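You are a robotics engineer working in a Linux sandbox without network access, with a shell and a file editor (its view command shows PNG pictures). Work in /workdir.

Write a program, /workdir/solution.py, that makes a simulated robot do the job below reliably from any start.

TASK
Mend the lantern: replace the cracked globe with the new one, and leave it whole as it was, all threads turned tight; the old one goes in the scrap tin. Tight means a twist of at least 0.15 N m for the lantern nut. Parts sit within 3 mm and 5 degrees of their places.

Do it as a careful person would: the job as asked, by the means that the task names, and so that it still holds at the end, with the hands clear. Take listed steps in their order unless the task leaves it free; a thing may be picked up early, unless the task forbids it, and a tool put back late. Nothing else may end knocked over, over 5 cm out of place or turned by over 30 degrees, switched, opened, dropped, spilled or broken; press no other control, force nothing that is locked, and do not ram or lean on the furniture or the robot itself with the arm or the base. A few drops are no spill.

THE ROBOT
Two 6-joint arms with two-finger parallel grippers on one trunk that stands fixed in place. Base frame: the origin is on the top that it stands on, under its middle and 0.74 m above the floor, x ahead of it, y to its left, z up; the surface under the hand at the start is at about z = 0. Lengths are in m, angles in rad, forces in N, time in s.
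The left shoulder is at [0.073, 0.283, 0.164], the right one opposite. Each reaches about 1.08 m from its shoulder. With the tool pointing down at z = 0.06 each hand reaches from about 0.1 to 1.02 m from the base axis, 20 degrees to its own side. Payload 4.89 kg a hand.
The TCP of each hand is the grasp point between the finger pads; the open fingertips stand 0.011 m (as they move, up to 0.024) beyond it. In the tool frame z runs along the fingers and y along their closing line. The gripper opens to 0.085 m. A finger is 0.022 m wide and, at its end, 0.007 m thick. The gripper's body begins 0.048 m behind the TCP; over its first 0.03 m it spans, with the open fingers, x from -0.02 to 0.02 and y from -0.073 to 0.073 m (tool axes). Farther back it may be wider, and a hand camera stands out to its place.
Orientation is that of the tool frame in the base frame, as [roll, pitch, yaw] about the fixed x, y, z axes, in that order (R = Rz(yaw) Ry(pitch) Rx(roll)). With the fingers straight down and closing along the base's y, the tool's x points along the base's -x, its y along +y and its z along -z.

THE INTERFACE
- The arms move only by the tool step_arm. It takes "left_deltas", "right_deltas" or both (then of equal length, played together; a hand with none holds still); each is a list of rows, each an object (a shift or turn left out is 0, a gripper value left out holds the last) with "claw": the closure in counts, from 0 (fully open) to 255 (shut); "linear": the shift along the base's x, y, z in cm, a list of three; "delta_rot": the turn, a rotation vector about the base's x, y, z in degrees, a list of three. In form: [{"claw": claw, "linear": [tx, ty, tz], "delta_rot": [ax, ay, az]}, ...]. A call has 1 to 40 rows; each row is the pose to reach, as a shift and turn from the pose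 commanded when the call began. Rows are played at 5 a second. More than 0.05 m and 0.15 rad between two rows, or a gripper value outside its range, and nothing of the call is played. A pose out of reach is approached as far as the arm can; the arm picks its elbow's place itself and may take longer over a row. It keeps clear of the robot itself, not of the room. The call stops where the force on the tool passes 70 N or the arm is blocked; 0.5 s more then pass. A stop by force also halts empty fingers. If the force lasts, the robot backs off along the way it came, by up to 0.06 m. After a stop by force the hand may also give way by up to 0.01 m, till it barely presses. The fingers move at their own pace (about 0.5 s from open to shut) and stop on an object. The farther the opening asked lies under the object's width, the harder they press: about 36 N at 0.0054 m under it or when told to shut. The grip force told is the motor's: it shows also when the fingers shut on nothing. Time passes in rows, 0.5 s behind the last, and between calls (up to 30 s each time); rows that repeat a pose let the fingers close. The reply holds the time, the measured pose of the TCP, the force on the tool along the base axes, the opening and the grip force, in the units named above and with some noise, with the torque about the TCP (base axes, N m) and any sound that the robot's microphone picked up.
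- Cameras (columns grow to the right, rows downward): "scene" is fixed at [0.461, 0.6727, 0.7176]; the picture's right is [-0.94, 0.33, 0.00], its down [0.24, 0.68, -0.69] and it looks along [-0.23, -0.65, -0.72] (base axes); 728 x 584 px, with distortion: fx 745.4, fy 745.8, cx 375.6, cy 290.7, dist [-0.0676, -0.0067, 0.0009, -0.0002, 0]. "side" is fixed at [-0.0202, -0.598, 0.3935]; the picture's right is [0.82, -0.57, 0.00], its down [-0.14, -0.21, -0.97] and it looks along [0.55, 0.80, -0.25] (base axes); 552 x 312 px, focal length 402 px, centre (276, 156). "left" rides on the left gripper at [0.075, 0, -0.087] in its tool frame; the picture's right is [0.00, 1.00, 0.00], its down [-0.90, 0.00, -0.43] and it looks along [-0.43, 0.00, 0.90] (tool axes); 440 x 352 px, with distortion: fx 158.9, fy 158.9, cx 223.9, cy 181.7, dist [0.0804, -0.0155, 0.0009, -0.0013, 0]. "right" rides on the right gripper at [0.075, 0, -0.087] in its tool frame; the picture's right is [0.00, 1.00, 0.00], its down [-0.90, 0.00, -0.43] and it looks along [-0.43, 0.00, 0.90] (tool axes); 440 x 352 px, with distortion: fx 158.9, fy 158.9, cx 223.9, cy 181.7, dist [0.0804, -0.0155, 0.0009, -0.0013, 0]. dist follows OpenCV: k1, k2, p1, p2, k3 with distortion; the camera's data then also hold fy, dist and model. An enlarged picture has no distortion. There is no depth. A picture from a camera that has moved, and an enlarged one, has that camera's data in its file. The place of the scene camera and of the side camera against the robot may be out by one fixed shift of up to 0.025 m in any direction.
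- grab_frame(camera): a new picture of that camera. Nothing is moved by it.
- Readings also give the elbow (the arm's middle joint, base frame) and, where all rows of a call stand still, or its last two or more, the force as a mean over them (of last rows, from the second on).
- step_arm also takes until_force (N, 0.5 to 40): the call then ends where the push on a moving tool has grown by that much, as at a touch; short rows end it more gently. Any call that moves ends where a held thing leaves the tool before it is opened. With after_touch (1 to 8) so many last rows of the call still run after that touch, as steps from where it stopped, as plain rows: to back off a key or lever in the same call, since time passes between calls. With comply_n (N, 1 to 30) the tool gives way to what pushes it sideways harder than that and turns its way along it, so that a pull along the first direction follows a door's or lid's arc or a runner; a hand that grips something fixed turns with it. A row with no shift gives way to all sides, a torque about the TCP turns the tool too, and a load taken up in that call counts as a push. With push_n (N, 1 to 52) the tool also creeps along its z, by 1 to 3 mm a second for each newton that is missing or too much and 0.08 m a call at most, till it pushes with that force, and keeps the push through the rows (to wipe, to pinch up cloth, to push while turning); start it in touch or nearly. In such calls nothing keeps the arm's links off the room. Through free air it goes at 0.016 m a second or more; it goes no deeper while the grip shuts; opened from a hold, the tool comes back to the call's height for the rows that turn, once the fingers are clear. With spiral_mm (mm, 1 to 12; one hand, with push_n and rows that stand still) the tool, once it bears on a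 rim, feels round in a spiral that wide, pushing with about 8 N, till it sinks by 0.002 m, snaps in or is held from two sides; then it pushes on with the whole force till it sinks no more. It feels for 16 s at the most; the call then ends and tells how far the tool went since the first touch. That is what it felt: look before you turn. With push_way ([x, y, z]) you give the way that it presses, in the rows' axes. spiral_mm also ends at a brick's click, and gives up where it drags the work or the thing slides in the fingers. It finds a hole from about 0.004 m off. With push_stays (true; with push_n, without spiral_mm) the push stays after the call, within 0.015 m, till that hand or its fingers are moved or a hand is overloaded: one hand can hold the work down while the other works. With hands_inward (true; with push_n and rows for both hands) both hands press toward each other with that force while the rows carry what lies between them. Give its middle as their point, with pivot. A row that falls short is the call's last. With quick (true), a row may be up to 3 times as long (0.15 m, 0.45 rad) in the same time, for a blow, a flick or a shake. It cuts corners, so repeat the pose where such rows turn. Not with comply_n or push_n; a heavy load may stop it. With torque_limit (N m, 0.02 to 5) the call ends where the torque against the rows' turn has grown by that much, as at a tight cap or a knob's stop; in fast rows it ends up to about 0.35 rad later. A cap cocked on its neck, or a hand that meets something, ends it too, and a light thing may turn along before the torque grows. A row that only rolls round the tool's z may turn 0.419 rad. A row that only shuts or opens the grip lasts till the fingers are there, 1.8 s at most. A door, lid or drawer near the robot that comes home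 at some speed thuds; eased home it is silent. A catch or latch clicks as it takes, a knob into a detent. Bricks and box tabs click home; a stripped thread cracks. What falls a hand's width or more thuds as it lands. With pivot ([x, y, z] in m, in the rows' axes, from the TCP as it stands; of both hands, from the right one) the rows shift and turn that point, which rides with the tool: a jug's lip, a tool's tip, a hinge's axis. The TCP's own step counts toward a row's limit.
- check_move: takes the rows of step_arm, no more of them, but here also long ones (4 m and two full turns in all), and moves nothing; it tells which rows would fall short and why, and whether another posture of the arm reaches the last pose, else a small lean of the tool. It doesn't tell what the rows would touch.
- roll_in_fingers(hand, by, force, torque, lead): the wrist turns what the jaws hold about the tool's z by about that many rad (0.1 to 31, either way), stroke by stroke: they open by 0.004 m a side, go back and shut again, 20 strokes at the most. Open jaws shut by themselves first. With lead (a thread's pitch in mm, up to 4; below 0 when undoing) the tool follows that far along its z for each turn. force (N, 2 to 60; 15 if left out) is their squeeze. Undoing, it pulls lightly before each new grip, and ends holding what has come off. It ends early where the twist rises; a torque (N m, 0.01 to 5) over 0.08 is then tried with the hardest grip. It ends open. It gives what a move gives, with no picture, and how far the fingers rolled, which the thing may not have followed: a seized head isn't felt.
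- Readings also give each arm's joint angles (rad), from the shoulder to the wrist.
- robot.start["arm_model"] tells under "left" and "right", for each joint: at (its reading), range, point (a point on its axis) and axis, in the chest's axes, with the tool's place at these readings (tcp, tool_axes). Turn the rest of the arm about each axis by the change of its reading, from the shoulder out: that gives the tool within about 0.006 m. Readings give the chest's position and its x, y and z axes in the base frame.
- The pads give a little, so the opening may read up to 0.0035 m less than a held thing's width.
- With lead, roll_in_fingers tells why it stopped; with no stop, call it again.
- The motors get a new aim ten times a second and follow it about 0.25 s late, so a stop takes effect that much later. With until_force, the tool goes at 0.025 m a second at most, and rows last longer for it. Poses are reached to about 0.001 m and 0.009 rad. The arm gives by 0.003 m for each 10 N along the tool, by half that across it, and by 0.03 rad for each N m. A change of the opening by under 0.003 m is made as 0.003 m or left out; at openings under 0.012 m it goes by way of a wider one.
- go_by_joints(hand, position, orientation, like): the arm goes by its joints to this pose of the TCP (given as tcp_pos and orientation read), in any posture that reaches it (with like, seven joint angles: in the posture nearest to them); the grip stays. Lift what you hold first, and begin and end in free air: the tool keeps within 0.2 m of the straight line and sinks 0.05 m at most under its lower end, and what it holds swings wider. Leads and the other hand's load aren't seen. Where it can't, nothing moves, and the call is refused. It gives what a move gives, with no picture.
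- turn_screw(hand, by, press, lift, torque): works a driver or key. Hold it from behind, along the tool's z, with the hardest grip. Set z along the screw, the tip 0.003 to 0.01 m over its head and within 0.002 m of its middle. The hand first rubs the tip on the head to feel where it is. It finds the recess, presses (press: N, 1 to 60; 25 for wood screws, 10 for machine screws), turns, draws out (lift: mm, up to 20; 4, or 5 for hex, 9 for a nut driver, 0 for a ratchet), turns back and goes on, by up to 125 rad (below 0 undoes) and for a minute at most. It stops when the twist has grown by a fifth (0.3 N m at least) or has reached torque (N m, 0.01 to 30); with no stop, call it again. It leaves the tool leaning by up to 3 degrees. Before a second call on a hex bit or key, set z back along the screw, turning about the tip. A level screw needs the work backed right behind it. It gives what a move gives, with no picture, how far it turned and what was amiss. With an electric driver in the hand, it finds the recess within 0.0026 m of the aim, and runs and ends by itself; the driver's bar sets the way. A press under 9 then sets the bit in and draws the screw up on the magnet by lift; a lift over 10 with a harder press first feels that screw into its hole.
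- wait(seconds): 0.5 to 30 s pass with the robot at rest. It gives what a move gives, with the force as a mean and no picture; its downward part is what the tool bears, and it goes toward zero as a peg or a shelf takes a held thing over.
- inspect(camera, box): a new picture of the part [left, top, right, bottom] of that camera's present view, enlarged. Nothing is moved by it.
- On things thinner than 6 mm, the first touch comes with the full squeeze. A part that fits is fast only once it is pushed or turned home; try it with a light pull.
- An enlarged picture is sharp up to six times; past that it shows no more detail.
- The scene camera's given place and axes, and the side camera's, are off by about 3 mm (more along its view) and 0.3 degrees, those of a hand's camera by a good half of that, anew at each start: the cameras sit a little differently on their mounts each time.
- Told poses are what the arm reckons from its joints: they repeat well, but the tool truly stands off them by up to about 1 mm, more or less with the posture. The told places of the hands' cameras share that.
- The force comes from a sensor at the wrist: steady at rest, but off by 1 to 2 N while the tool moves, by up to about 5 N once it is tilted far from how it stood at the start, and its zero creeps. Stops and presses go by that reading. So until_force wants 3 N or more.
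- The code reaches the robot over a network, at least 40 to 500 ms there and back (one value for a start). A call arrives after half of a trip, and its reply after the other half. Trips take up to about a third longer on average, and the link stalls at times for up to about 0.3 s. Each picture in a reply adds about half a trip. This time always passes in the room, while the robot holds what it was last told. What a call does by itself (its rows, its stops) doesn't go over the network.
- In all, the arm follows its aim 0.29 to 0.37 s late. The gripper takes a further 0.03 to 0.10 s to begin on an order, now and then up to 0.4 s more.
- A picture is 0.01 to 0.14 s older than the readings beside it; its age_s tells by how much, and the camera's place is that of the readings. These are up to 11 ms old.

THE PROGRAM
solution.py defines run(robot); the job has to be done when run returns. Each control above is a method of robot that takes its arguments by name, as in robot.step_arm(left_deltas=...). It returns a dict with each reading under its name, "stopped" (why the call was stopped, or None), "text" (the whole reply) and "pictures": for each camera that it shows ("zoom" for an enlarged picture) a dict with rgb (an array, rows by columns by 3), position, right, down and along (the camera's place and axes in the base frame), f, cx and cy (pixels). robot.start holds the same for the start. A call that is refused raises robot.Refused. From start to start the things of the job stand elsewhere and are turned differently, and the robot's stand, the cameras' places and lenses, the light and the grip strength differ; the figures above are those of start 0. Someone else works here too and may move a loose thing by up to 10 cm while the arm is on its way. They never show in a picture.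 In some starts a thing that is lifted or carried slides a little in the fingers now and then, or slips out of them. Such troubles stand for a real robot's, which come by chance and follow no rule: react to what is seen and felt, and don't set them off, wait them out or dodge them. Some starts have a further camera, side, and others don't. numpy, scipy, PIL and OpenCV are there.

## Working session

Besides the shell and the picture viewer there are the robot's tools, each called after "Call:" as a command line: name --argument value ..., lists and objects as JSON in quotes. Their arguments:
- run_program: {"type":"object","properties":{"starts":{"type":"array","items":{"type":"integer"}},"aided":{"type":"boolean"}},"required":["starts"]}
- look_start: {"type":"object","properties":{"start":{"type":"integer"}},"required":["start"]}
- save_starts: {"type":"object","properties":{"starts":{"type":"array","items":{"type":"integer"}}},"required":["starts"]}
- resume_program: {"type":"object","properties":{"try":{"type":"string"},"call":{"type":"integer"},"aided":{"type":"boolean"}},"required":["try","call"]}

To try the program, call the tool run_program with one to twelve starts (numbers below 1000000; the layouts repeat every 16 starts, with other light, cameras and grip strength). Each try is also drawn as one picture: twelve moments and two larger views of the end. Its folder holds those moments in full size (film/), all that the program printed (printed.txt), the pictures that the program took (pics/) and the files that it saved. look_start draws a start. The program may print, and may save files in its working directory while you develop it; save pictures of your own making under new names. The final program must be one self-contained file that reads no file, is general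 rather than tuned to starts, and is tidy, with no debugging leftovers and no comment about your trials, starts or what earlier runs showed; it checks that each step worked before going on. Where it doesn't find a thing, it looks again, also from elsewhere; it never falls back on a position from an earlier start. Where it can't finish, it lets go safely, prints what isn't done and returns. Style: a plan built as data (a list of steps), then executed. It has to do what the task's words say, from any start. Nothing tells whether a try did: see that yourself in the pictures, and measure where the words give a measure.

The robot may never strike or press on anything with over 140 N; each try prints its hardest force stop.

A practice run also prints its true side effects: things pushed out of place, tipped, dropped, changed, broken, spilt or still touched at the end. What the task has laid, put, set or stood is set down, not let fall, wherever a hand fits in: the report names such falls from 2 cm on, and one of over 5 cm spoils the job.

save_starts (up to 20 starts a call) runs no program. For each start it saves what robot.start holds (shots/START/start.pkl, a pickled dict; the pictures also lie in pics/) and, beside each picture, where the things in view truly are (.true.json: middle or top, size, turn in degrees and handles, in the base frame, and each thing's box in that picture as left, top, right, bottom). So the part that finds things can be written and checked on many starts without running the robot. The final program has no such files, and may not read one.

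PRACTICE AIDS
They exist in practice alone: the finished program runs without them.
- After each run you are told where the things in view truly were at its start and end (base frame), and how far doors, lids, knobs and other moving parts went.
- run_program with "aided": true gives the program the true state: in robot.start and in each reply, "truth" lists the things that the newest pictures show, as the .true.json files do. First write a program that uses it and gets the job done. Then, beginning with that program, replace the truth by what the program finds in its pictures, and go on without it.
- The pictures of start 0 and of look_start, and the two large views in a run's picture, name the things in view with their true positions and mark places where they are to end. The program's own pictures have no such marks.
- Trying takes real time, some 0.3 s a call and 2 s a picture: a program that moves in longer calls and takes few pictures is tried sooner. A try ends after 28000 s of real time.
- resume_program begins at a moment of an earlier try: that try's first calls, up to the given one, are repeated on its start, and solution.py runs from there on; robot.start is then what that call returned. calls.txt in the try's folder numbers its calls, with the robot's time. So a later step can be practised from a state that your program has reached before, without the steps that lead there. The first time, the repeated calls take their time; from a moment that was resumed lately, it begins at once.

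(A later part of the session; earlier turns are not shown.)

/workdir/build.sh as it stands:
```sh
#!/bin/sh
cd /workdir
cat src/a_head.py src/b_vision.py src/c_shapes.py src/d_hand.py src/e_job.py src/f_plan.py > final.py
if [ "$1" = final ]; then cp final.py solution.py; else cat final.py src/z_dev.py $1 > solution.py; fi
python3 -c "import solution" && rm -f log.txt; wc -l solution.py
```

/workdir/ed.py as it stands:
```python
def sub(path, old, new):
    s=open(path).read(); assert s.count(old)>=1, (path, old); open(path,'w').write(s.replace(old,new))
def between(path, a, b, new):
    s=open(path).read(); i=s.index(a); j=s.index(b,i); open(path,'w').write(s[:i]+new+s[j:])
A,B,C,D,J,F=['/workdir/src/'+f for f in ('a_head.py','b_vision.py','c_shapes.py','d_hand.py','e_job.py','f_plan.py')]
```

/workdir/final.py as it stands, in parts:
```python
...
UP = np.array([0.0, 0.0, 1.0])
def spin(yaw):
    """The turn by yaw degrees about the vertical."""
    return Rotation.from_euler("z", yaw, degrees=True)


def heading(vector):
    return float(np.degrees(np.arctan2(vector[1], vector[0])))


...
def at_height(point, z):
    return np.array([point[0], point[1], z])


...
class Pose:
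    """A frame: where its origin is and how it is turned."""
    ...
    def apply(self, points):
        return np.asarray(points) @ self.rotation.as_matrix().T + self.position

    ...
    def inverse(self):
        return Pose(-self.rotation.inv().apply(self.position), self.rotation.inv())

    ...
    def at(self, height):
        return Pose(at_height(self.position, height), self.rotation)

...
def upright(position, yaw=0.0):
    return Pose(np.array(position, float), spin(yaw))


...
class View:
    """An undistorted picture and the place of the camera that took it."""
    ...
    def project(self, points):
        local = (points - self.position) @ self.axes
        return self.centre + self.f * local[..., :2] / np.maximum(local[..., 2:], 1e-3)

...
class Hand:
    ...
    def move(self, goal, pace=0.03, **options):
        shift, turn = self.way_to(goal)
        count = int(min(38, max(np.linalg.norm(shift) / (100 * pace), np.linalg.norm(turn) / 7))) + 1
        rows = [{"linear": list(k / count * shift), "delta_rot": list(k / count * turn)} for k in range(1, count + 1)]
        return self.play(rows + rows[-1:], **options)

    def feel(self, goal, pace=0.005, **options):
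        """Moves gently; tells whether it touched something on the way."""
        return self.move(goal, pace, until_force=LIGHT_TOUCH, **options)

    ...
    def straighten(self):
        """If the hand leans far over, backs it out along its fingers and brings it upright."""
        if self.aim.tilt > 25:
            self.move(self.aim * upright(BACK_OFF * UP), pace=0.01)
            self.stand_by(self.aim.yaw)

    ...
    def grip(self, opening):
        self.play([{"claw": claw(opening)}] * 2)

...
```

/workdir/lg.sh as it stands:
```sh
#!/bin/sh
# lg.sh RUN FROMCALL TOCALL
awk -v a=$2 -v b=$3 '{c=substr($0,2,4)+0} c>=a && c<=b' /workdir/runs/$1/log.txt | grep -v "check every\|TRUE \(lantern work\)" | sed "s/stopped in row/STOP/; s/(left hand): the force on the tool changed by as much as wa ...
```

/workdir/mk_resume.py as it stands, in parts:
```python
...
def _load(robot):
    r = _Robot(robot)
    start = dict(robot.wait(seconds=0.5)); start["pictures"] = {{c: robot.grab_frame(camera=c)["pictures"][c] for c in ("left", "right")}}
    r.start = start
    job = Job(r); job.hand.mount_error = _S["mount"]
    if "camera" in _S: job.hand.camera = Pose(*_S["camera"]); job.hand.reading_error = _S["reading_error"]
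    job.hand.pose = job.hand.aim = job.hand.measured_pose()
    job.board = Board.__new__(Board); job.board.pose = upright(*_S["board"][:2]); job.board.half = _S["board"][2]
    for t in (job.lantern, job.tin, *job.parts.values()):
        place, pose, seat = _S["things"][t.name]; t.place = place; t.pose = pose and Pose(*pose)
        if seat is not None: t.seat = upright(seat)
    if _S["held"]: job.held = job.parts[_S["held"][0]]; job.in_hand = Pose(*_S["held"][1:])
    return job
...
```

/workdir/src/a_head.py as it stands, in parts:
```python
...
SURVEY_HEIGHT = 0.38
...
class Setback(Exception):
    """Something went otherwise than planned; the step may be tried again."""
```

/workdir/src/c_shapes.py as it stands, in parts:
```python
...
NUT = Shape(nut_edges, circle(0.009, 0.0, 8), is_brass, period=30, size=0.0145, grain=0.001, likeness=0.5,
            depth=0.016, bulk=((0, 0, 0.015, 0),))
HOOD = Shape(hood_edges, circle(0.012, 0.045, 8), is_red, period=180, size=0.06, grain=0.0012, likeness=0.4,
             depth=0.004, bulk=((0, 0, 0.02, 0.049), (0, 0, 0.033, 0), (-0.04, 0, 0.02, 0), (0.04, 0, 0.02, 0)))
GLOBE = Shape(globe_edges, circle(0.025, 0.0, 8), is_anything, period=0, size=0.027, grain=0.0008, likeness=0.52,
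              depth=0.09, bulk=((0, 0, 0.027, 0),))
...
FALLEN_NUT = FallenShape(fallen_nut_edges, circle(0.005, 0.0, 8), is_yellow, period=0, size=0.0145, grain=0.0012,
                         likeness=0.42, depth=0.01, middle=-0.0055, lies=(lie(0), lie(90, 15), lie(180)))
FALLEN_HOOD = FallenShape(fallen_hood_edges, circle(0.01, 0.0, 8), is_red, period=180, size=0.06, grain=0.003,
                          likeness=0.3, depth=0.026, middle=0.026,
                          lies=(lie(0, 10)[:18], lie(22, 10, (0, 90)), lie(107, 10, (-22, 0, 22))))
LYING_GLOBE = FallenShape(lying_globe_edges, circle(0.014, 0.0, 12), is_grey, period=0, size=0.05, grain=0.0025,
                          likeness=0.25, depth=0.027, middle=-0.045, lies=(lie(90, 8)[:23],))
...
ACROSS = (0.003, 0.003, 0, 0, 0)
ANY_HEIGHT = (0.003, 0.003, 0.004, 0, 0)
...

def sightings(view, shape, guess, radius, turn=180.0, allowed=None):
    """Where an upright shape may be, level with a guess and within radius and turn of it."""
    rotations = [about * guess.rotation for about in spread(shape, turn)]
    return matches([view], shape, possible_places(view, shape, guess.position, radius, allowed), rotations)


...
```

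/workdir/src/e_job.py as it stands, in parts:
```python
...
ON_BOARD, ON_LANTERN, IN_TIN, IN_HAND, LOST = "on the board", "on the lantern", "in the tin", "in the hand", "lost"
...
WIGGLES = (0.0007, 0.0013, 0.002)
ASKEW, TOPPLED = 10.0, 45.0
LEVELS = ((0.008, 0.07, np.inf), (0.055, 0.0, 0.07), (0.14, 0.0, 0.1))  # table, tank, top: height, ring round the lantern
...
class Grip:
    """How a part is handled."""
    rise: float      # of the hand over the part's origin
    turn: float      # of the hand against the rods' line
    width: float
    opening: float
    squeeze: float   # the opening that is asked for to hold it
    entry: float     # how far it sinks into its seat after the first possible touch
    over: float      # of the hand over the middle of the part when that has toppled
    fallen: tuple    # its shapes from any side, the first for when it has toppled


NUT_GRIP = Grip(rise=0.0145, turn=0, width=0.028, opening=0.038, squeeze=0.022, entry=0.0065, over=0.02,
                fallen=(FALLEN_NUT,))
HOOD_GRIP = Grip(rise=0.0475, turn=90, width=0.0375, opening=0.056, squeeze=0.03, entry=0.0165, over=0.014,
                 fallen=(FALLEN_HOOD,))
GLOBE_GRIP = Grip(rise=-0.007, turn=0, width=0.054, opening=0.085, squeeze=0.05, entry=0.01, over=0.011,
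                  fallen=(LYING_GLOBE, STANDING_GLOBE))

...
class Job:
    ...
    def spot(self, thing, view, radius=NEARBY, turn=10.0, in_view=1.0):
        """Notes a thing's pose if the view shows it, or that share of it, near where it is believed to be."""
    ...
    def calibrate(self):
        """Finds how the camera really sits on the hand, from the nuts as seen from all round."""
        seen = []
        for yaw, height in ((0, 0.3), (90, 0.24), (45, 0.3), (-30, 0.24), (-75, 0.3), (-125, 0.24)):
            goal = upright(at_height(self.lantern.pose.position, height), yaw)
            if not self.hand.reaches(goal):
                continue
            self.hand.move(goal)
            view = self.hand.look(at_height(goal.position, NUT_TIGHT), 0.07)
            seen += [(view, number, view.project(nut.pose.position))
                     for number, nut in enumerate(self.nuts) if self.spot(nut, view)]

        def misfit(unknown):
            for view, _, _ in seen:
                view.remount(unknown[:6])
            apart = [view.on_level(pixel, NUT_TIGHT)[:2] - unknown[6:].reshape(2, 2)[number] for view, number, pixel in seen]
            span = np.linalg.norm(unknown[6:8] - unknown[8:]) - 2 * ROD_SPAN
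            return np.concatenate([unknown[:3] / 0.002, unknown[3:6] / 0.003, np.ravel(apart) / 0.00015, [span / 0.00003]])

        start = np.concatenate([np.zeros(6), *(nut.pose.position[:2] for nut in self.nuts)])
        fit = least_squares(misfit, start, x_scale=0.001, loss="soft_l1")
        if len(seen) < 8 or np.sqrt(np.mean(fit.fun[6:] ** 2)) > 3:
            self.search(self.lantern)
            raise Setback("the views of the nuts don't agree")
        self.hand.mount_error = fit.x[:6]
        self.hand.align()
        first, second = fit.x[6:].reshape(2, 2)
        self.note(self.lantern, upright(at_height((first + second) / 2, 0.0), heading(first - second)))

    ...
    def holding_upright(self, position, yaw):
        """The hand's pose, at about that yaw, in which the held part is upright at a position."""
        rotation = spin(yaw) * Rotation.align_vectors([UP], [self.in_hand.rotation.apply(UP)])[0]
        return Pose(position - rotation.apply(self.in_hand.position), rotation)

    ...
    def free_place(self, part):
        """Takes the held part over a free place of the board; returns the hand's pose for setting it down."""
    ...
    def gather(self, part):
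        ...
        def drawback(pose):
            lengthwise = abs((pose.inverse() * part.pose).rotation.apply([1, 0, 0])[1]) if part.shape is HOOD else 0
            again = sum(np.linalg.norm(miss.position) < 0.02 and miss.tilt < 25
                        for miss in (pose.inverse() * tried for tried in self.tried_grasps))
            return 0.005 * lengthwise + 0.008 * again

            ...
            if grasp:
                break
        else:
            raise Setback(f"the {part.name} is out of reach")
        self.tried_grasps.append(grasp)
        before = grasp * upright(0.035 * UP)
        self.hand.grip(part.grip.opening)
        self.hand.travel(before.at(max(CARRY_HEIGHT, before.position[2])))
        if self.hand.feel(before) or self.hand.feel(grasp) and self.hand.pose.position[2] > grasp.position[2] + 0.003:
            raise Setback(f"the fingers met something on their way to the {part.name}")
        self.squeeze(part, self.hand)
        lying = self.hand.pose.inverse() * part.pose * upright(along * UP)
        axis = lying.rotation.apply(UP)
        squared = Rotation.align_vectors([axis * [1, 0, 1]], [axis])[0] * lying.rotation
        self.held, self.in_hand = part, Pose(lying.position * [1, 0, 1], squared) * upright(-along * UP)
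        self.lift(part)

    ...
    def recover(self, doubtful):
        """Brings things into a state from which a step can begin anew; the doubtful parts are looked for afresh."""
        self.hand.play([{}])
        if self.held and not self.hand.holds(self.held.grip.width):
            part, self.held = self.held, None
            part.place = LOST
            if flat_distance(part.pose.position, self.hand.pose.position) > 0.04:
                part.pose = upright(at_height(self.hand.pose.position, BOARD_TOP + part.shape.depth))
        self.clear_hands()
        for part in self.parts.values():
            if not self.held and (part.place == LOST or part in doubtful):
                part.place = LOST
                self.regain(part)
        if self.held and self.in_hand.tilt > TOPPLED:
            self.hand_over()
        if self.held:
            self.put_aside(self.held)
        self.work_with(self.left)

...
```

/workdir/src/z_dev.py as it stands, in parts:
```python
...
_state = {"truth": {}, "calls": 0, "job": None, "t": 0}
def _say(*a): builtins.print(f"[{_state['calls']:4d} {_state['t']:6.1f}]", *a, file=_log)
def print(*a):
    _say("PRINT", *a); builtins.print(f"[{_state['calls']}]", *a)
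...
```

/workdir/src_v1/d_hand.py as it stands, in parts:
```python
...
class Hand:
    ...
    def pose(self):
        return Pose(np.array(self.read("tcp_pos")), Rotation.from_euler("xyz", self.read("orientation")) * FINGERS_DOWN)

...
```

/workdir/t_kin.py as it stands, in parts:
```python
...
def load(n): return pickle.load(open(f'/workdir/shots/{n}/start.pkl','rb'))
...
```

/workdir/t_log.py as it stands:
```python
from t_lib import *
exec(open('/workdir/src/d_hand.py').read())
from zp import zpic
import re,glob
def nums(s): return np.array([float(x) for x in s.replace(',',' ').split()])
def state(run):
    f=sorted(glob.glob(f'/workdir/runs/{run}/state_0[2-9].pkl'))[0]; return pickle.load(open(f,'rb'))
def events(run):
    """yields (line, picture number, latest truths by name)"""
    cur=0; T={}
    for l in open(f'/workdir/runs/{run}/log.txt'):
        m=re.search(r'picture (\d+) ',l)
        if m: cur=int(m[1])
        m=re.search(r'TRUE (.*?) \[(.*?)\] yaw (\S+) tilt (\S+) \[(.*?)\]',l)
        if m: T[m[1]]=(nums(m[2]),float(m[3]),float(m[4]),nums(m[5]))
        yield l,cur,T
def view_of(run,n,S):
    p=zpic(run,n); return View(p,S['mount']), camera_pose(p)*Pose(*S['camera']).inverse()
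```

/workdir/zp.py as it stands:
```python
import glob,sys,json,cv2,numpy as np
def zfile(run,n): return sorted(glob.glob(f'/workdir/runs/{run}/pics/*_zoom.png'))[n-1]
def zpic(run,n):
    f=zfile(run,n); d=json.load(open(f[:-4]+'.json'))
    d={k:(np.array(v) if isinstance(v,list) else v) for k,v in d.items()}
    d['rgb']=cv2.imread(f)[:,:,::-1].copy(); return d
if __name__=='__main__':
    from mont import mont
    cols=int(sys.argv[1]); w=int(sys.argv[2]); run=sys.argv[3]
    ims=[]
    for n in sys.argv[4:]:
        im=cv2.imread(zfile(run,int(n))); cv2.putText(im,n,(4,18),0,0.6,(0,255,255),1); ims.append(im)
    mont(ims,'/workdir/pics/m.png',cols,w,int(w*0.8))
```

View /workdir/pics/m.png

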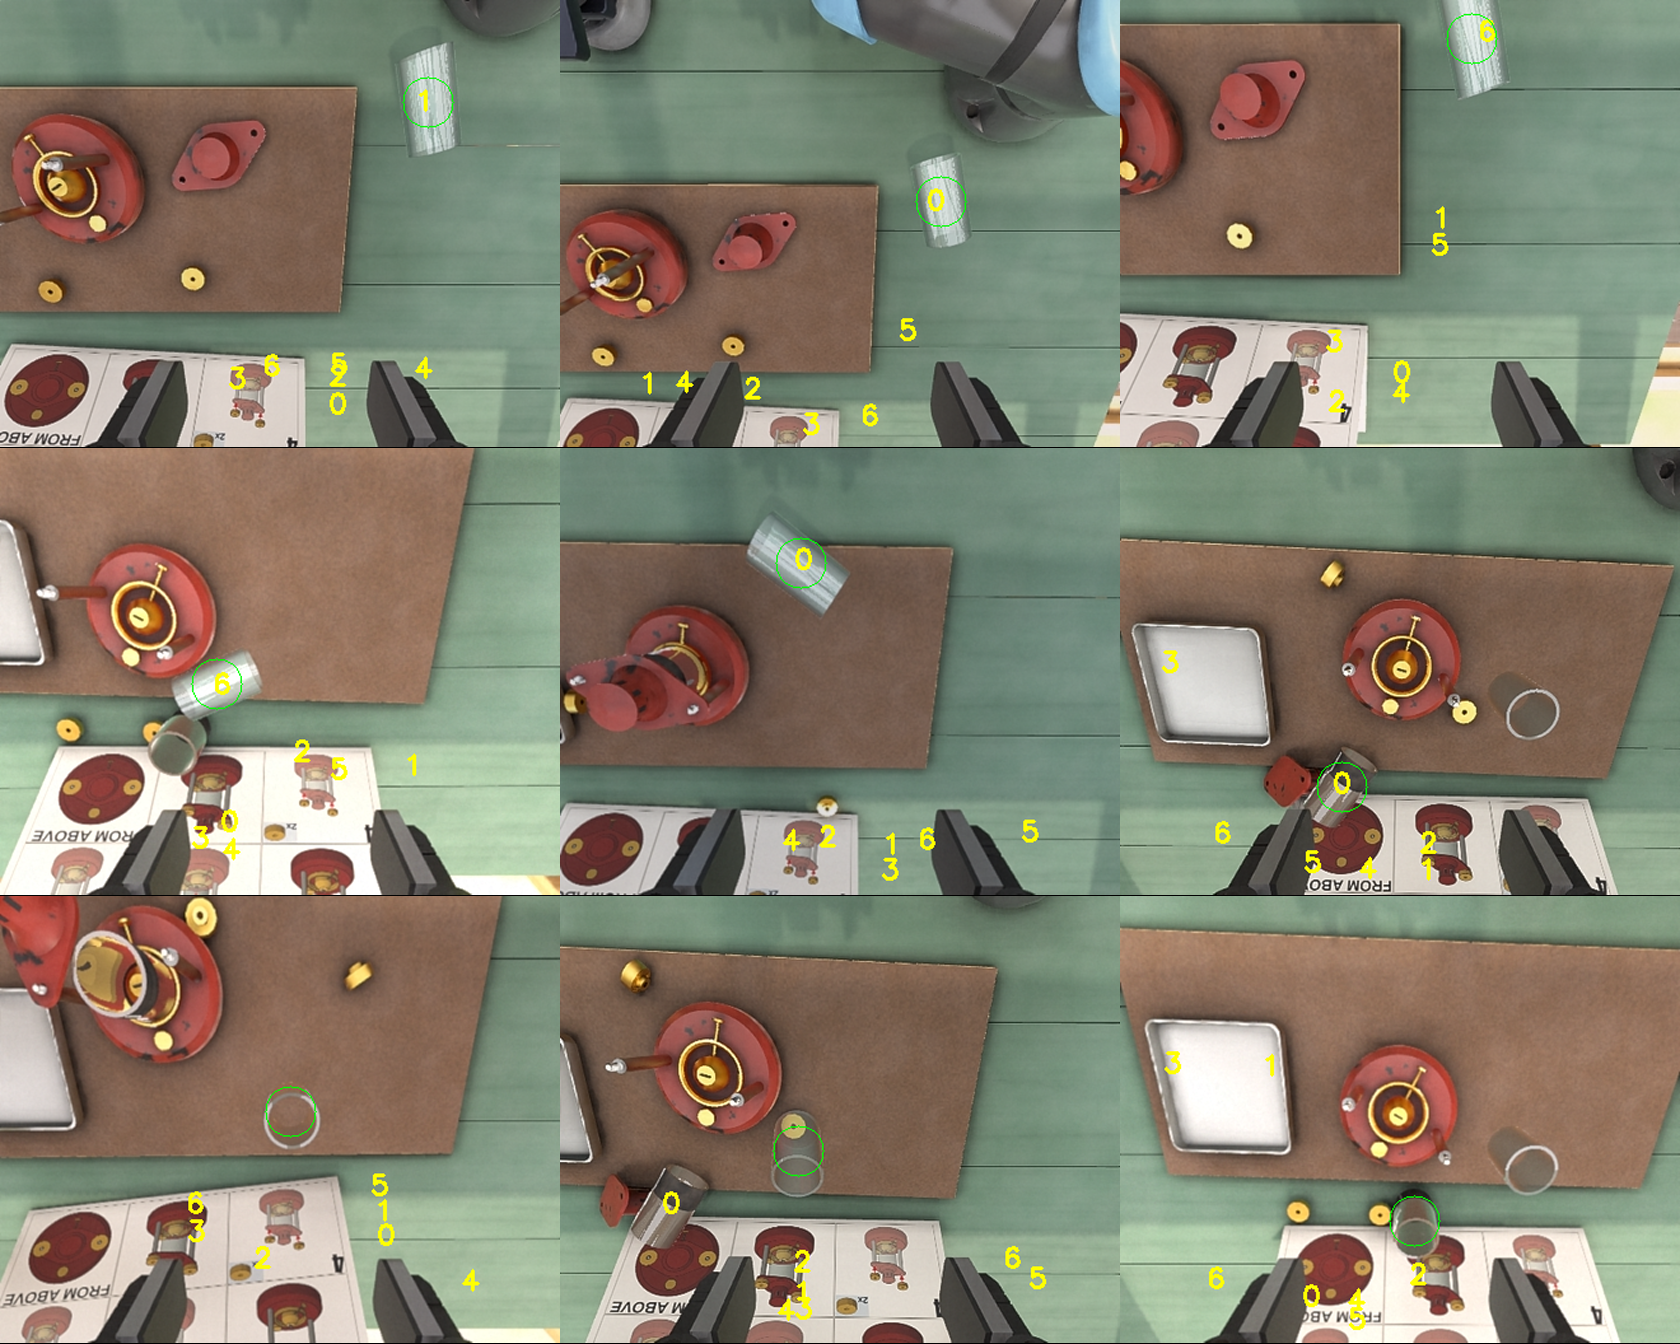

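```bash
cd /workdir; python3 - <<'E'
from ed import *
sub(D,'''        """If the hand leans far over, backs it out along its fingers and brings it upright."""
        if self.aim.tilt > 25:''','''        """If the hand leans over where the hands meet, backs it out along its fingers and brings it upright."""
        if self.aim.tilt > 5 and self.aim.position[2] > SURVEY_HEIGHT:''')
sub(J,'''        """The hand's pose, at about that yaw, in which the held part is upright at a position."""
        rotation = spin(yaw) * Rotation.align_vectors([UP], [self.in_hand.rotation.apply(UP)])[0]
''','''        """The hand's pose, at about that yaw, in which the held part is at a position and as upright as it can be."""
        lean = Rotation.align_vectors([UP], [self.in_hand.rotation.apply(UP)])[0].as_rotvec()
        rotation = spin(yaw) * Rotation.from_rotvec(lean * MOST_LEAN / max(self.in_hand.tilt, MOST_LEAN))
''')
sub(J,'ASKEW, TOPPLED = 10.0, 45.0','ASKEW, MOST_LEAN, TOPPLED = 10.0, 33.0, 45.0')
sub(J,'''    fallen: tuple ''','''    passing: float   # its least tilt in the fingers at which the other hand has room to take it
    fallen: tuple ''')
sub(J,'''                fallen=(FALLEN_NUT,))''','''                passing=80, fallen=(FALLEN_NUT,))''')
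sub(J,'''                 fallen=(FALLEN_HOOD,))''','''                 passing=60, fallen=(FALLEN_HOOD,))''')
sub(J,'''                  fallen=(LYING_GLOBE''','''                  passing=55, fallen=(LYING_GLOBE''')
sub(J,'if self.held and self.in_hand.tilt > TOPPLED:','if self.held and self.in_hand.tilt > self.held.grip.passing:')
sub(J,'''            lengthwise = abs((pose.inverse() * part.pose).rotation.apply([1, 0, 0])[1]) if part.shape is HOOD else 0
''','''            held = pose.inverse() * part.pose
            lengthwise = abs(held.rotation.apply([1, 0, 0])[1]) if part.shape is HOOD else 0
            awkward = MOST_LEAN + ASKEW < held.tilt < 85
''')
sub(J,'return 0.005 * lengthwise + 0.008 * again','return 0.005 * lengthwise + 0.008 * (awkward + again)')
sub(J,'grasp.position[2] + 0.003:','grasp.position[2] + 0.005:')
E
./build.sh; grep "spot .* nut" runs/023_start4/log.txt | head -30 | cut -c1-150; python3 zp.py 3 560 023_start4 4 5 6 7 8 9
```

```text
1612 solution.py
[  10   28.0]   spot first nut . -> True ([ 0.285  -0.0021  0.163 ] y-118.0 t0.0) [0.55, 0.54, 0.53]
[  10   28.0]   spot second nut . -> True ([0.3074 0.0931 0.163 ] y-91.5 t0.0) [0.55, 0.54, 0.54]
[  13   32.4]   spot first nut . -> False ([ 0.285  -0.0021  0.163 ] y-118.0 t0.0) [0.46, 0.46, 0.45]
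[  13   32.4]   spot second nut . -> False ([0.3074 0.0931 0.163 ] y-91.5 t0.0) [0.5, 0.5, 0.48]
[  16   35.7]   spot first nut . -> True ([ 0.2864 -0.0015  0.163 ] y-108.7 t0.0) [0.55, 0.54, 0.54]
[  16   35.7]   spot second nut . -> True ([0.3089 0.0941 0.163 ] y-104.8 t0.0) [0.56, 0.56, 0.55]
[  19   39.6]   spot first nut . -> False ([ 0.2864 -0.0015  0.163 ] y-108.7 t0.0) [0.48, 0.48, 0.47]
[  19   39.6]   spot second nut . -> False ([0.3089 0.0941 0.163 ] y-104.8 t0.0) [0.45, 0.45, 0.44]
[  22   42.8]   spot first nut . -> True ([ 0.2831 -0.0014  0.163 ] y-108.5 t0.0) [0.56, 0.55, 0.55]
[  22   42.8]   spot second nut . -> True ([0.3053 0.0942 0.163 ] y-126.0 t0.0) [0.55, 0.54, 0.53]
[  25   46.2]   spot first nut . -> True ([ 0.2829 -0.0003  0.163 ] y-98.1 t0.0) [0.55, 0.54, 0.51]
[  25   46.2]   spot second nut . -> False ([0.3053 0.0942 0.163 ] y-126.0 t0.0) [0.45, 0.45, 0.43]
[  34   58.6]   spot first nut . -> True ([ 0.285  -0.0019  0.163 ] y-88.4 t0.0) [0.56, 0.55, 0.55]
[  34   58.6]   spot second nut . -> True ([0.3076 0.0933 0.163 ] y-96.8 t0.0) [0.55, 0.55, 0.55]
[  37   62.9]   spot first nut . -> False ([ 0.285  -0.0019  0.163 ] y-88.4 t0.0) [0.47, 0.46, 0.45]
[  37   62.9]   spot second nut . -> True ([0.3098 0.0969 0.163 ] y-89.7 t0.0) [0.51, 0.51, 0.49]
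[  40   66.1]   spot first nut . -> True ([ 0.2865 -0.0017  0.163 ] y-97.9 t0.0) [0.54, 0.54, 0.54]
[  40   66.1]   spot second nut . -> True ([0.309  0.0939 0.163 ] y-96.3 t0.0) [0.55, 0.53, 0.53]
[  43   70.0]   spot first nut . -> False ([ 0.2865 -0.0017  0.163 ] y-97.9 t0.0) [0.49, 0.48, 0.48]
[  43   70.0]   spot second nut . -> False ([0.309  0.0939 0.163 ] y-96.3 t0.0) [0.48, 0.47, 0.47]
[  46   73.1]   spot first nut . -> True ([ 0.2833 -0.0012  0.163 ] y-107.6 t0.0) [0.58, 0.57, 0.56]
[  46   73.1]   spot second nut . -> True ([0.3055 0.0944 0.163 ] y-108.3 t0.0) [0.55, 0.55, 0.54]
[  49   76.4]   spot first nut . -> True ([ 0.2823 -0.0008  0.163 ] y-95.7 t0.0) [0.52, 0.52, 0.52]
[  49   76.4]   spot second nut . -> False ([0.3055 0.0944 0.163 ] y-108.3 t0.0) [0.45, 0.44, 0.44]
[  55   84.0]   spot first nut . -> True ([0.2854 0.0007 0.163 ] y-88.3 t0.0) [0.95, 0.95, 0.95]
[  58   89.1]   spot first nut . 0.0060 -> True ([0.2854 0.0014 0.163 ] y-88.6 t0.0) [0.93, 0.93, 0.93]
[  61   93.6]   spot first nut . 0.0060 -> True ([0.2855 0.0003 0.1626] y-88.3 t0.0) [0.96, 0.96, 0.68]
[  64  107.2]   spot first nut . 0.0060 -> True ([ 0.2855 -0.0007  0.1629] y-95.1 t0.0) [0.92, 0.89, 0.89]
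[  66  119.2]   spot first nut . 0.0060 -> True ([ 0.2855 -0.0008  0.1639] y-110.0 t0.0) [0.96, 0.96, 0.96]
[  69  132.7]   spot first nut . 0.0060 -> True ([ 0.2851 -0.0016  0.1644] y-127.8 t0.0) [0.93, 0.92, 0.92]
```

View /workdir/pics/m.png

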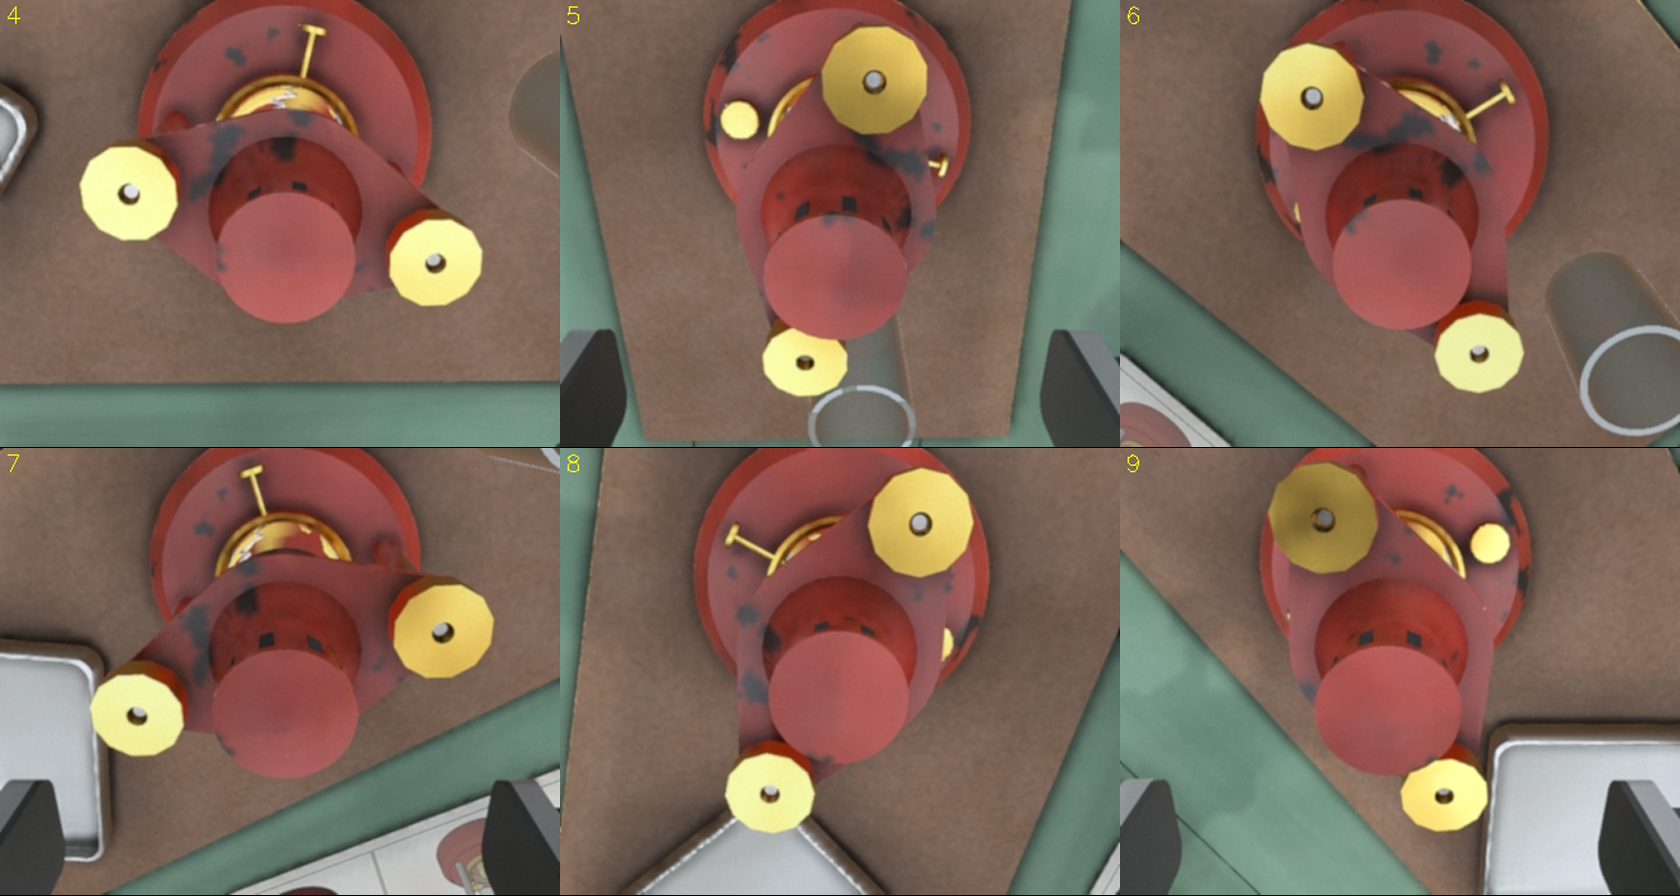

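```bash
cd /workdir; grep -h "  mount" runs/02[0-3]*/log.txt | cut -c1-90 | sort -u -k4 | head -30; python3 - <<'E'
from ed import *
sub(C,'''def sightings(view, shape, guess, radius, turn=180.0, allowed=None):''','''def sightings(view, shape, guess, radius, turn=180.0, allowed=None, freedom=ACROSS):''')
sub(C,'''radius, allowed), rotations)''','''radius, allowed), rotations, freedom)''')
sub(J,'''            seen += [(view, number, view.project(nut.pose.position))
                     for number, nut in enumerate(self.nuts) if self.spot(nut, view)]
''','''            seen += [(view, number, view.project(pose.position)) for number, nut in enumerate(self.nuts)
                     for pose, likeness in sightings(view, NUT, nut.pose, 0.022, freedom=ANY_HEIGHT)[:1]
                     if likeness > NUT.likeness]
''')
E
./build.sh; cat > t_y.py <<'E'
from t_log import *
for run in ('023_start4','023_start8','023_start13'):
  S=pickle.load(open(f'runs/{run}/state_01.pkl','rb'))
  for extra in ([0,0,0,0,0,0],[0.004,-0.003,0.003,0.005,0,0],[-0.004,0.004,-0.003,0,0.005,0]):
    out=[]
    for n in range(4,10):
        v=View(zpic(run,n),np.array(extra,float))
        for nut in ('first nut','second nut'):
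            g=Pose(*S['things'][nut][1]); f=sightings(v,NUT,g,0.022,freedom=ANY_HEIGHT)
            out.append(f"{f[0][1]:.2f}/{(f[0][0].position[2]-0.163)*1000:.1f}" if f else '-')
    print(run,*out)
E
python3 t_y.py
```

```text
[  27   61.7]   mount [ 0.2182 -0.1983 -1.8583  6.2607  3.8914  1.2394] [-75.1191   0.0475
[  27   50.1]   mount [ 0.2831 -0.2934  2.6036 -0.7456  0.1756  0.1012] [-75.0819  -0.1868
[  26   42.2]   mount [ 0.7246  0.1158 -0.3468  2.513  -0.0025 -0.1483] [-75.0505   0.1621
[  26   48.3]   mount [ 0.7328  0.6487  2.4489  2.9401 -0.1027 -0.2642] [-74.9743  -0.1502
[  26   40.1]   mount [ 0.7645  1.0528  1.2845 -2.721  -0.3599 -0.3242] [-75.2157   0.0984
[  25   35.5]   mount [ 0.83   -0.701   3.0595 -1.8392 -0.2181 -0.2015] [-75.0197   0.1938
[  26   39.1]   mount [ 0.8786 -0.2724 -1.6013  0.6524 -0.4777 -0.359 ] [-74.883   -0.082 
[  26   40.9]   mount [ 0.9029 -1.2451  2.1726 -3.6123 -1.3853 -0.8553] [-75.0476  -0.1357
[  26   38.9]   mount [ 0.9865 -0.086  -1.5917  1.4552 -0.8469 -0.5816] [-74.8951  -0.1363
[  26   43.9]   mount [ 1.4829 -2.2075  1.2625  0.9251  0.884   0.1823] [-75.047   -0.032 
[  27   54.7]   mount [ 1.978   1.6571  0.4069  0.3707  0.0506 -0.2547] [-75.0275  -0.1812
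[  27   57.0]   mount [ 2.1532  1.6783  0.406   0.2989 -0.7576 -0.6242] [-75.0564  -0.2174
[  49   76.4]   mount [ 2.3976 -1.6555  5.5214 -2.9823 -1.886  -1.2115] [-75.1818  -0.0777
[  25   45.1]   mount [ 2.5734 -0.0483  0.094   0.7476 -1.2445 -0.8863] [-75.0913   0.1338
[  27   41.5]   mount [-0.394   0.3362 -2.4309 -1.061  -0.5861 -0.2141] [-75.1525   0.0414
[  26   45.9]   mount [-0.5222 -0.1725  1.2244  1.2046 -0.7353 -0.2222] [-75.0343  -0.0559
[  27   50.2]   mount [-0.6363  1.0192  1.1286 -1.3985 -0.5902 -0.1946] [-75.2818  -0.0118
[  27   52.6]   mount [-0.7425  1.0615  1.1321 -1.1955 -0.1327  0.1702] [-75.3066  -0.0132
[  27   51.3]   mount [-0.7551  0.9592  1.1512 -1.7359  0.0296  0.247 ] [-75.3006   0.0058
[  26   40.1]   mount [-0.9083 -0.6582  0.2878 -2.7128  0.6294  0.4417] [-75.0665  -0.2004
[  25   38.5]   mount [-1.6368  1.9137  1.4999  2.6832 -0.4273  0.0685] [-75.1235   0.0049
[  25   42.3]   mount [-1.7062  2.515   0.4198  5.5342 -0.073   0.1743] [-75.2284   0.0794
[  26   40.2]   mount [-1.9638  0.4058  1.2068  1.8001 -3.6983 -0.8641] [-75.0902   0.0147
[  25   40.4]   mount [-2.1867  0.6767 -2.5113  0.2116  1.742   1.0991] [-75.0563  -0.0339
1613 solution.py
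023_start4 0.94/6.6 0.95/7.0 0.96/5.7 0.80/6.5 0.96/6.5 0.93/7.0 0.91/6.3 0.94/6.4 0.92/7.0 0.97/6.6 0.88/6.3 0.88/5.2
023_start4 0.94/2.3 0.95/2.5 0.97/1.5 0.80/1.9 0.97/2.2 0.93/2.4 0.91/1.8 0.94/2.0 0.92/2.1 0.97/2.4 0.88/1.6 0.88/1.1
023_start4 0.94/10.8 0.95/11.6 0.97/10.1 0.79/10.6 0.97/10.6 0.93/11.3 0.91/10.4 0.93/11.1 0.92/11.0 0.97/11.1 0.88/10.6 0.89/9.6
023_start8 0.95/1.7 0.95/1.6 0.94/0.9 0.86/1.1 0.97/1.6 0.94/1.9 0.94/1.4 0.95/1.1 0.95/1.7 0.97/1.5 0.88/1.4 0.93/0.6
023_start8 0.95/-2.7 0.95/-2.9 0.94/-3.2 0.86/-3.6 0.97/-2.6 0.94/-2.8 0.94/-3.2 0.95/-3.3 0.95/-2.9 0.97/-2.8 0.88/-3.4 0.93/-3.6
023_start8 0.95/5.8 0.95/6.3 0.94/5.4 0.85/5.4 0.97/5.9 0.94/6.2 0.94/5.5 0.95/5.9 0.95/5.8 0.97/6.0 0.89/5.7 0.93/4.9
023_start13 0.96/3.3 0.96/3.1 0.96/2.5 0.96/2.6 0.96/2.9 0.96/2.6 0.92/2.5 0.97/2.3 0.94/3.5 0.97/2.5 0.94/2.9 0.97/2.5
023_start13 0.96/-1.2 0.96/-1.2 0.95/-1.9 0.96/-2.1 0.96/-1.5 0.96/-1.9 0.92/-2.2 0.97/-1.9 0.94/-1.2 0.97/-1.7 0.94/-1.8 0.97/-1.8
023_start13 0.95/7.4 0.96/7.7 0.96/6.6 0.96/7.2 0.96/7.0 0.96/7.2 0.92/6.8 0.97/6.8 0.94/7.9 0.97/6.7 0.94/7.3 0.97/6.6
```

```bash
cd /workdir; cat > x_lost.py <<'E'
_go0 = _go
def _go(job):
    job.parts["new globe"].place = LOST
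    try: job.recover([])
    except Setback as e: print("first", e)
    _go0(job)
E
python3 mk_resume.py 023_start11 8 x_lost.py
```

```text
1643 solution.py
calls 285
```

Call:
resume_program --try "023_start11" --call 325 --aided true

```text
start 11: the program crashed; ended at 706 s after 3 calls; force stops 0; side effects: none; picture: runs/024_start11/film.png
truly, at the start (base frame, m): lantern tank middle [0.274, -0.025, 0.086], turned -60.0 degrees; globe middle [0.309, 0.2, 0.057], turned -20.0 degrees; lantern hood middle [0.274, -0.025, 0.17], turned -60.0 degrees; lantern nut middle [0.25, 0.016, 0.155], turned -60.0 degrees; lantern nut middle [0.298, -0.067, 0.155], turned -60.0 degrees; cracked globe middle [0.274, -0.025, 0.097], turned -60.0 degrees; scrap tin top [0.33, -0.24, 0.016], turned -90.0 degrees; lantern leaflet middle [0.601, 0.02, 0.133], turned -93.0 degrees; left sixth garden window middle [0.83, -0.218, 0.229], turned to 0.0 degrees (shut 0.0, open 70.0); scrap tin middle [0.33, -0.24, 0.025], turned -90.0 degrees
truly, at the end (base frame, m): lantern tank middle [0.273, -0.023, 0.086], turned -59.0 degrees; globe middle [0.197, 0.352, 0.027], turned -74.0 degrees; lantern hood middle [0.247, 0.129, 0.038], turned -60.0 degrees; lantern nut middle [0.404, -0.092, 0.02], turned -113.0 degrees; lantern nut middle [0.387, 0.09, 0.02], turned 8.0 degrees; cracked globe middle [0.329, -0.244, 0.061], turned -46.0 degrees; scrap tin top [0.33, -0.24, 0.016], turned -90.0 degrees; lantern work board middle [0.31, -0.03, 0.006], turned -90.0 degrees; lantern leaflet middle [0.601, 0.02, 0.133], turned -93.0 degrees; left sixth garden window middle [0.83, -0.218, 0.229], turned to 0.0 degrees (shut 0.0, open 70.0)
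truly, parts that move: left sixth garden window turns from 0 (shut) to 70 (open) degrees: 0 at the start, 0 to 0 on the way, 0 at the end; right fifth garden window turns from 0 (shut) to 70 (open) degrees: 0 at the start, 0 to 0 on the way, 0 at the end
Traceback (most recent call last):
  File "solution.py", line 1642, in run
    try: _go(_load(robot))
             ~~~~~^^^^^^^
  File "solution.py", line 1621, in _load
    job = Job(r); job.hand.mount_error = _S["mount"]
  File "solution.py", line 792, in __init__
    self.left, self.right = Hand(robot, "left"), Hand(robot, "right")
                            ~~~~^^^^^^^^^^^^^^^
  File "solution.py", line 600, in __init__
    self.base = np.array(robot.start["arm_model"][side]["point"][0])
                         ~~~~~~~~~~~^^^^^^^^^^^^^
KeyError: 'arm_model'
```

```bash
cd /workdir; sed -i 's|    r.start = start$|    start["arm_model"] = {{"left": {{"point": [[0.06, 0.42, 0]]}}, "right": {{"point": [[0.06, -0.42, 0]]}}}}; r.start = start|' mk_resume.py; python3 mk_resume.py 023_start11 8 x_lost.py
```

```text
1643 solution.py
calls 285
```

Call:
resume_program --try "023_start11" --call 325 --aided true

```text
start 11: the program ran to its end; ended at 1135 s after 1523 calls; force stops 0; side effects: none; picture: runs/025_start11/film.png
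truly, at the start (base frame, m): lantern tank middle [0.274, -0.025, 0.086], turned -60.0 degrees; globe middle [0.309, 0.2, 0.057], turned -20.0 degrees; lantern hood middle [0.274, -0.025, 0.17], turned -60.0 degrees; lantern nut middle [0.25, 0.016, 0.155], turned -60.0 degrees; lantern nut middle [0.298, -0.067, 0.155], turned -60.0 degrees; cracked globe middle [0.274, -0.025, 0.097], turned -60.0 degrees; scrap tin top [0.33, -0.24, 0.016], turned -90.0 degrees; lantern leaflet middle [0.601, 0.02, 0.133], turned -93.0 degrees; left sixth garden window middle [0.83, -0.218, 0.229], turned to 0.0 degrees (shut 0.0, open 70.0); scrap tin middle [0.33, -0.24, 0.025], turned -90.0 degrees
truly, at the end (base frame, m): lantern tank middle [0.273, -0.023, 0.086], turned -59.0 degrees; globe middle [0.197, 0.352, 0.027], turned -74.0 degrees; lantern hood middle [0.247, 0.129, 0.038], turned -60.0 degrees; lantern nut middle [0.404, -0.092, 0.02], turned -113.0 degrees; lantern nut middle [0.387, 0.09, 0.02], turned 8.0 degrees; cracked globe middle [0.329, -0.244, 0.061], turned -46.0 degrees; right fifth garden window middle [0.83, 0.368, 0.229], turned to 0.0 degrees (shut 0.0, open 70.0); left sixth garden window middle [0.83, -0.218, 0.229], turned to 0.0 degrees (shut 0.0, open 70.0)
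truly, parts that move: left sixth garden window turns from 0 (shut) to 70 (open) degrees: 0 at the start, 0 to 0 on the way, 0 at the end; right fifth garden window turns from 0 (shut) to 70 (open) degrees: 0 at the start, 0 to 0 on the way, 0 at the end
[134] first the new globe is out of reach
[145] Trying to seat the new globe: the new globe can't be taken from straight above.
[270] Trying to seat the new globe: the new globe is out of reach.
[395] Trying to seat the new globe: the new globe is out of reach.
[520] Trying to seat the new globe: the new globe is out of reach.
[645] Trying to seat the new globe: the new globe is out of reach.
[770] Trying to seat the new globe: the new globe is out of reach.
[895] Trying to seat the new globe: the new globe is out of reach.
[1020] Trying to seat the new globe: the new globe is out of reach.
[1145] Trying to seat the new globe: the new globe is out of reach.
[1270] Trying to seat the new globe: the new globe is out of reach.
[1395] Trying to seat the new globe: the new globe is out of reach.
[1520] Trying to seat the new globe: the new globe is out of reach.
[1520] FAILED seat the new globe
```

```bash
cd /workdir; ./lg.sh 025_start11 0 134 | grep -v picture | cut -c1-210 | awk '!/check/ || NR%8==0' | head -50
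```

```text
[ 1 706.4] arm 1 [0.3069, 0.1991, 0.2504] yaw -60.1 F [-0.6, 0.2, -0.6] Mz 0.0 w 0.0505 g 0.0 
[ 1 706.4] TRUE lantern tank [0.273, -0.023, 0.086] yaw -59.0 tilt 0 [0.012, 0.16]
[ 1 706.4] TRUE globe [0.197, 0.352, 0.027] yaw -74.0 tilt 90 [-0.002, 0.057]
[ 1 706.4] TRUE lantern hood [0.247, 0.129, 0.038] yaw -60.0 tilt 0 [0.012, 0.064]
[ 1 706.4] TRUE lantern nut [0.404, -0.092, 0.02] yaw -113.0 tilt 0 [0.012, 0.028]
[ 1 706.4] TRUE lantern nut [0.387, 0.09, 0.02] yaw 8.0 tilt 0 [0.012, 0.028]
[ 1 706.4] TRUE cracked globe [0.329, -0.244, 0.061] yaw -46.0 tilt 0 [0.016, 0.106]
[ 2 707.7] RARM 2 [0.5001, -0.4502, 0.3797] yaw 0.1 F [-0.4, -0.2, -0.4] Mz -0.01 w 0.0737 g 0.1 
[ 3 709.0] arm 2 [0.3069, 0.1991, 0.2504] yaw -60.1 F [-0.3, 0.3, 0.1] Mz -0.01 w 0.0624 g 0.1 
[ 4 710.1] arm 2 [0.3066, 0.1992, 0.2546] yaw -60.1 F [-0.8, 0.0, 0.1] Mz -0.01 w 0.0624 g 0.1 
[ 5 712.2] arm 7 [0.2975, 0.1257, 0.3194] yaw -98.9 F [-0.7, 0.3, -0.3] Mz 0.0 w 0.0624 g 0.1 
[ 7 714.5] arm 7 [0.1395, 0.1511, 0.3197] yaw -98.8 F [-0.3, 0.0, 0.0] Mz 0.0 w 0.0624 g 0.0 
[ 9 717.8] arm 12 [0.4567, 0.1005, 0.3197] yaw -98.8 F [-1.3, 0.1, 0.3] Mz 0.01 w 0.0624 g 0.1 
[ 10 717.8] how_it_lies [0.3095 0.2003 0.057 ] -> None [(0.12, 21, False), (0.11, 18, False), (0.09, 18, False), (0.08, 20, False)] cpu 4
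[ 10 717.8] examine new globe [0.3095 0.2003 0.057 ] -> None 
[ 11 725.4] arm 16 [0.3098, 0.1993, 0.3792] yaw -0.0 F [-0.3, -0.3, 0.1] Mz -0.02 w 0.0624 g 0.1 
[ 12 725.4] suspects new globe . -> [[0.193, 0.359, 0.032], [0.269, -0.007, 0.08], [0.28, 0.302, 0.04], [0.135, 0.083, 0.039], [0.253, 0.132, 0.023], [0.494, -0.08, 0.039], [0.135, 0.115, 0.
[ 13 750.9] arm 13 [0.2088, 0.285, 0.3198] yaw -77.9 F [-0.2, -0.4, 0.5] Mz 0.0 w 0.0624 g 0.0 
[ 15 753.1] arm 7 [0.0525, 0.252, 0.3194] yaw -77.8 F [0.1, 0.1, 0.2] Mz 0.0 w 0.0624 g 0.1 
[ 17 756.4] arm 12 [0.3662, 0.3183, 0.3195] yaw -77.8 F [-1.0, -0.2, 0.6] Mz 0.0 w 0.0624 g 0.1 
[ 18 756.4] how_it_lies [0.1935 0.3592 0.0317] -> ([0.1973 0.3532 0.0275] y106.6 t90.0) [(0.45, 90, True), (0.29, 90, True), (0.29, 90, True), (0.26, 92, False)] cpu 29
[ 18 756.4] examine new globe [0.1935 0.3592 0.0317] -> True 
[ 18 756.4] locate new globe -> None 
[ 19 756.4] check left hand would fall short: row 2 (row 2: the arm would meet the robot's body; short by 0.215 m and 0.0 rad; no clear posture reaches the last pose fr
[ 27 756.4] check left hand would fall short: row 2 (row 2: the arm would meet the robot's body; short by 0.21 m and 0.0 rad; no clear posture reaches the last pose fro
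[ 35 756.4] check left hand would fall short: row 2 (row 2: the arm would meet the robot's body; short by 0.217 m and 0.0 rad; no clear posture reaches the last pose fr
[ 43 756.4] check left hand would fall short: row 1, 2 (row 1: joint 6 at its end (1 is at the shoulder); short by 0.024 m and 0.209 rad; no clear posture reaches the l
[ 51 756.4] check left hand would fall short: row 1, 2 (row 1: joint 6 at its end (1 is at the shoulder); short by 0.024 m and 0.209 rad; no clear posture reaches the l
[ 59 756.4] check left hand would fall short: row 2 (row 2: the arm would meet the robot's body; short by 0.118 m and 0.0 rad; no clear posture reaches the last pose fr
[ 67 756.4] check left hand would fall short: row 1, 2 (row 1: joint 6 at its end (1 is at the shoulder); short by 0.055 m and 0.436 rad; no clear posture reaches the l
[ 75 756.4] check left hand would fall short: row 2 (row 2: the arm would meet the robot's body; short by 0.086 m and 0.0 rad; no clear posture reaches the last pose fr
[ 78 756.4] roomiest new globe [..] -> None 
[ 79 767.5] arm 6 [0.3659, 0.3184, 0.3799] yaw -77.8 F [-0.8, 0.2, -0.1] Mz -0.01 w 0.0624 g 0.1 
[ 80 770.8] arm 13 [0.4998, 0.4496, 0.3804] yaw -0.4 F [-0.7, -0.1, 0.2] Mz 0.01 w 0.0624 g 0.1 
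[ 82 770.8] check right hand would fall short: row 1, 2 (row 1: the arm would meet the other arm; short by 0.08 m and 0.035 rad; no clear posture reaches the last pose 
[ 90 770.8] check right hand would fall short: row 1, 2 (row 1: the arm would meet the other arm; short by 0.074 m and 0.017 rad; no clear posture reaches the last pose
[ 98 770.8] check right hand would fall short: row 1, 2 (row 1: the arm would meet the other arm; short by 0.075 m and 0.035 rad; no clear posture reaches the last pose
[ 106 770.8] check right hand would fall short: row 1, 2 (row 1: the arm would meet the other arm; short by 0.097 m and 0.035 rad; no clear posture reaches the last pose
[ 114 770.8] check right hand would fall short: row 1, 2 (row 1: the arm would meet the other arm; short by 0.172 m and 0.122 rad; no clear posture reaches the last pose
[ 122 770.8] check right hand would fall short: row 2 (row 2: the arm would meet the other arm; short by 0.141 m and 0.0 rad; no clear posture reaches the last pose from
[ 130 770.8] check right hand would fall short: row 2 (row 2: the arm would meet the other arm; short by 0.197 m and 0.0 rad; no clear posture reaches the last pose from
[ 134 770.8] roomiest new globe [..] -> None 
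[ 134 770.8] PRINT first the new globe is out of reach
[ 134 770.8] STEP seat the new globe cpu 29
```

```bash
cd /workdir; cat > x_topple.py <<'E'

# deliberate toppling (development only)
_lift = Job.lift
def _lift2(self, part, turn=0.0):
    if "rng" not in _state:
        _state["rng"] = np.random.default_rng(3 + int(self.hand.lens["rgb"][::7, ::7].sum())); _state["todo"] = {"hood", "cracked globe", "new globe"}
    _lift(self, part, turn)
    if _state.get("recovering") or part.name not in _state["todo"]: return
    _state["todo"].remove(part.name); rng, hand = _state["rng"], self.hand
    goal = self.free_place(part)
    lean = rng.uniform(40, 50) if part.shape is GLOBE else rng.uniform(55, 75)
    yaw = heading(self.board.pose.position * [1, 0, 0] + [0, goal.position[1] + 0.1 * np.sign(goal.position[1] - self.lantern.pose.position[1]), 0] - goal.position) + 180
    yaw = rng.choice([0, 180]) + rng.uniform(-25, 25) if part.shape is GLOBE else 0
    pose = Pose(at_height(goal.position, 0.115 if part.shape is GLOBE else 0.085), spin(yaw) * Rotation.from_euler("y", lean, degrees=True) * spin(-yaw) * spin(0))
    hand.move(upright(at_height(goal.position, 0.3), 0))
    hand.move(pose.at(0.3)); hand.feel(pose)
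    builtins.print("TOPPLE", part.name, round(lean)); _say("TOPPLE", part.name, lean)
    hand.grip(min(0.085, part.grip.width + 0.02)); hand.robot.wait(seconds=3)
    hand.feel(pose.at(0.3)); hand.move(upright(at_height(goal.position, 0.3), 0))
    hand.grip(part.grip.squeeze)
    raise Setback("(test) the thing left the tool")
Job.lift = _lift2
_recover = Job.recover
def _recover2(self, doubtful):
    _state["recovering"] = True
    try: _recover(self, doubtful)
    finally: _state["recovering"] = False
Job.recover = _recover2
E
./build.sh x_topple.py
```

```text
1641 solution.py
```

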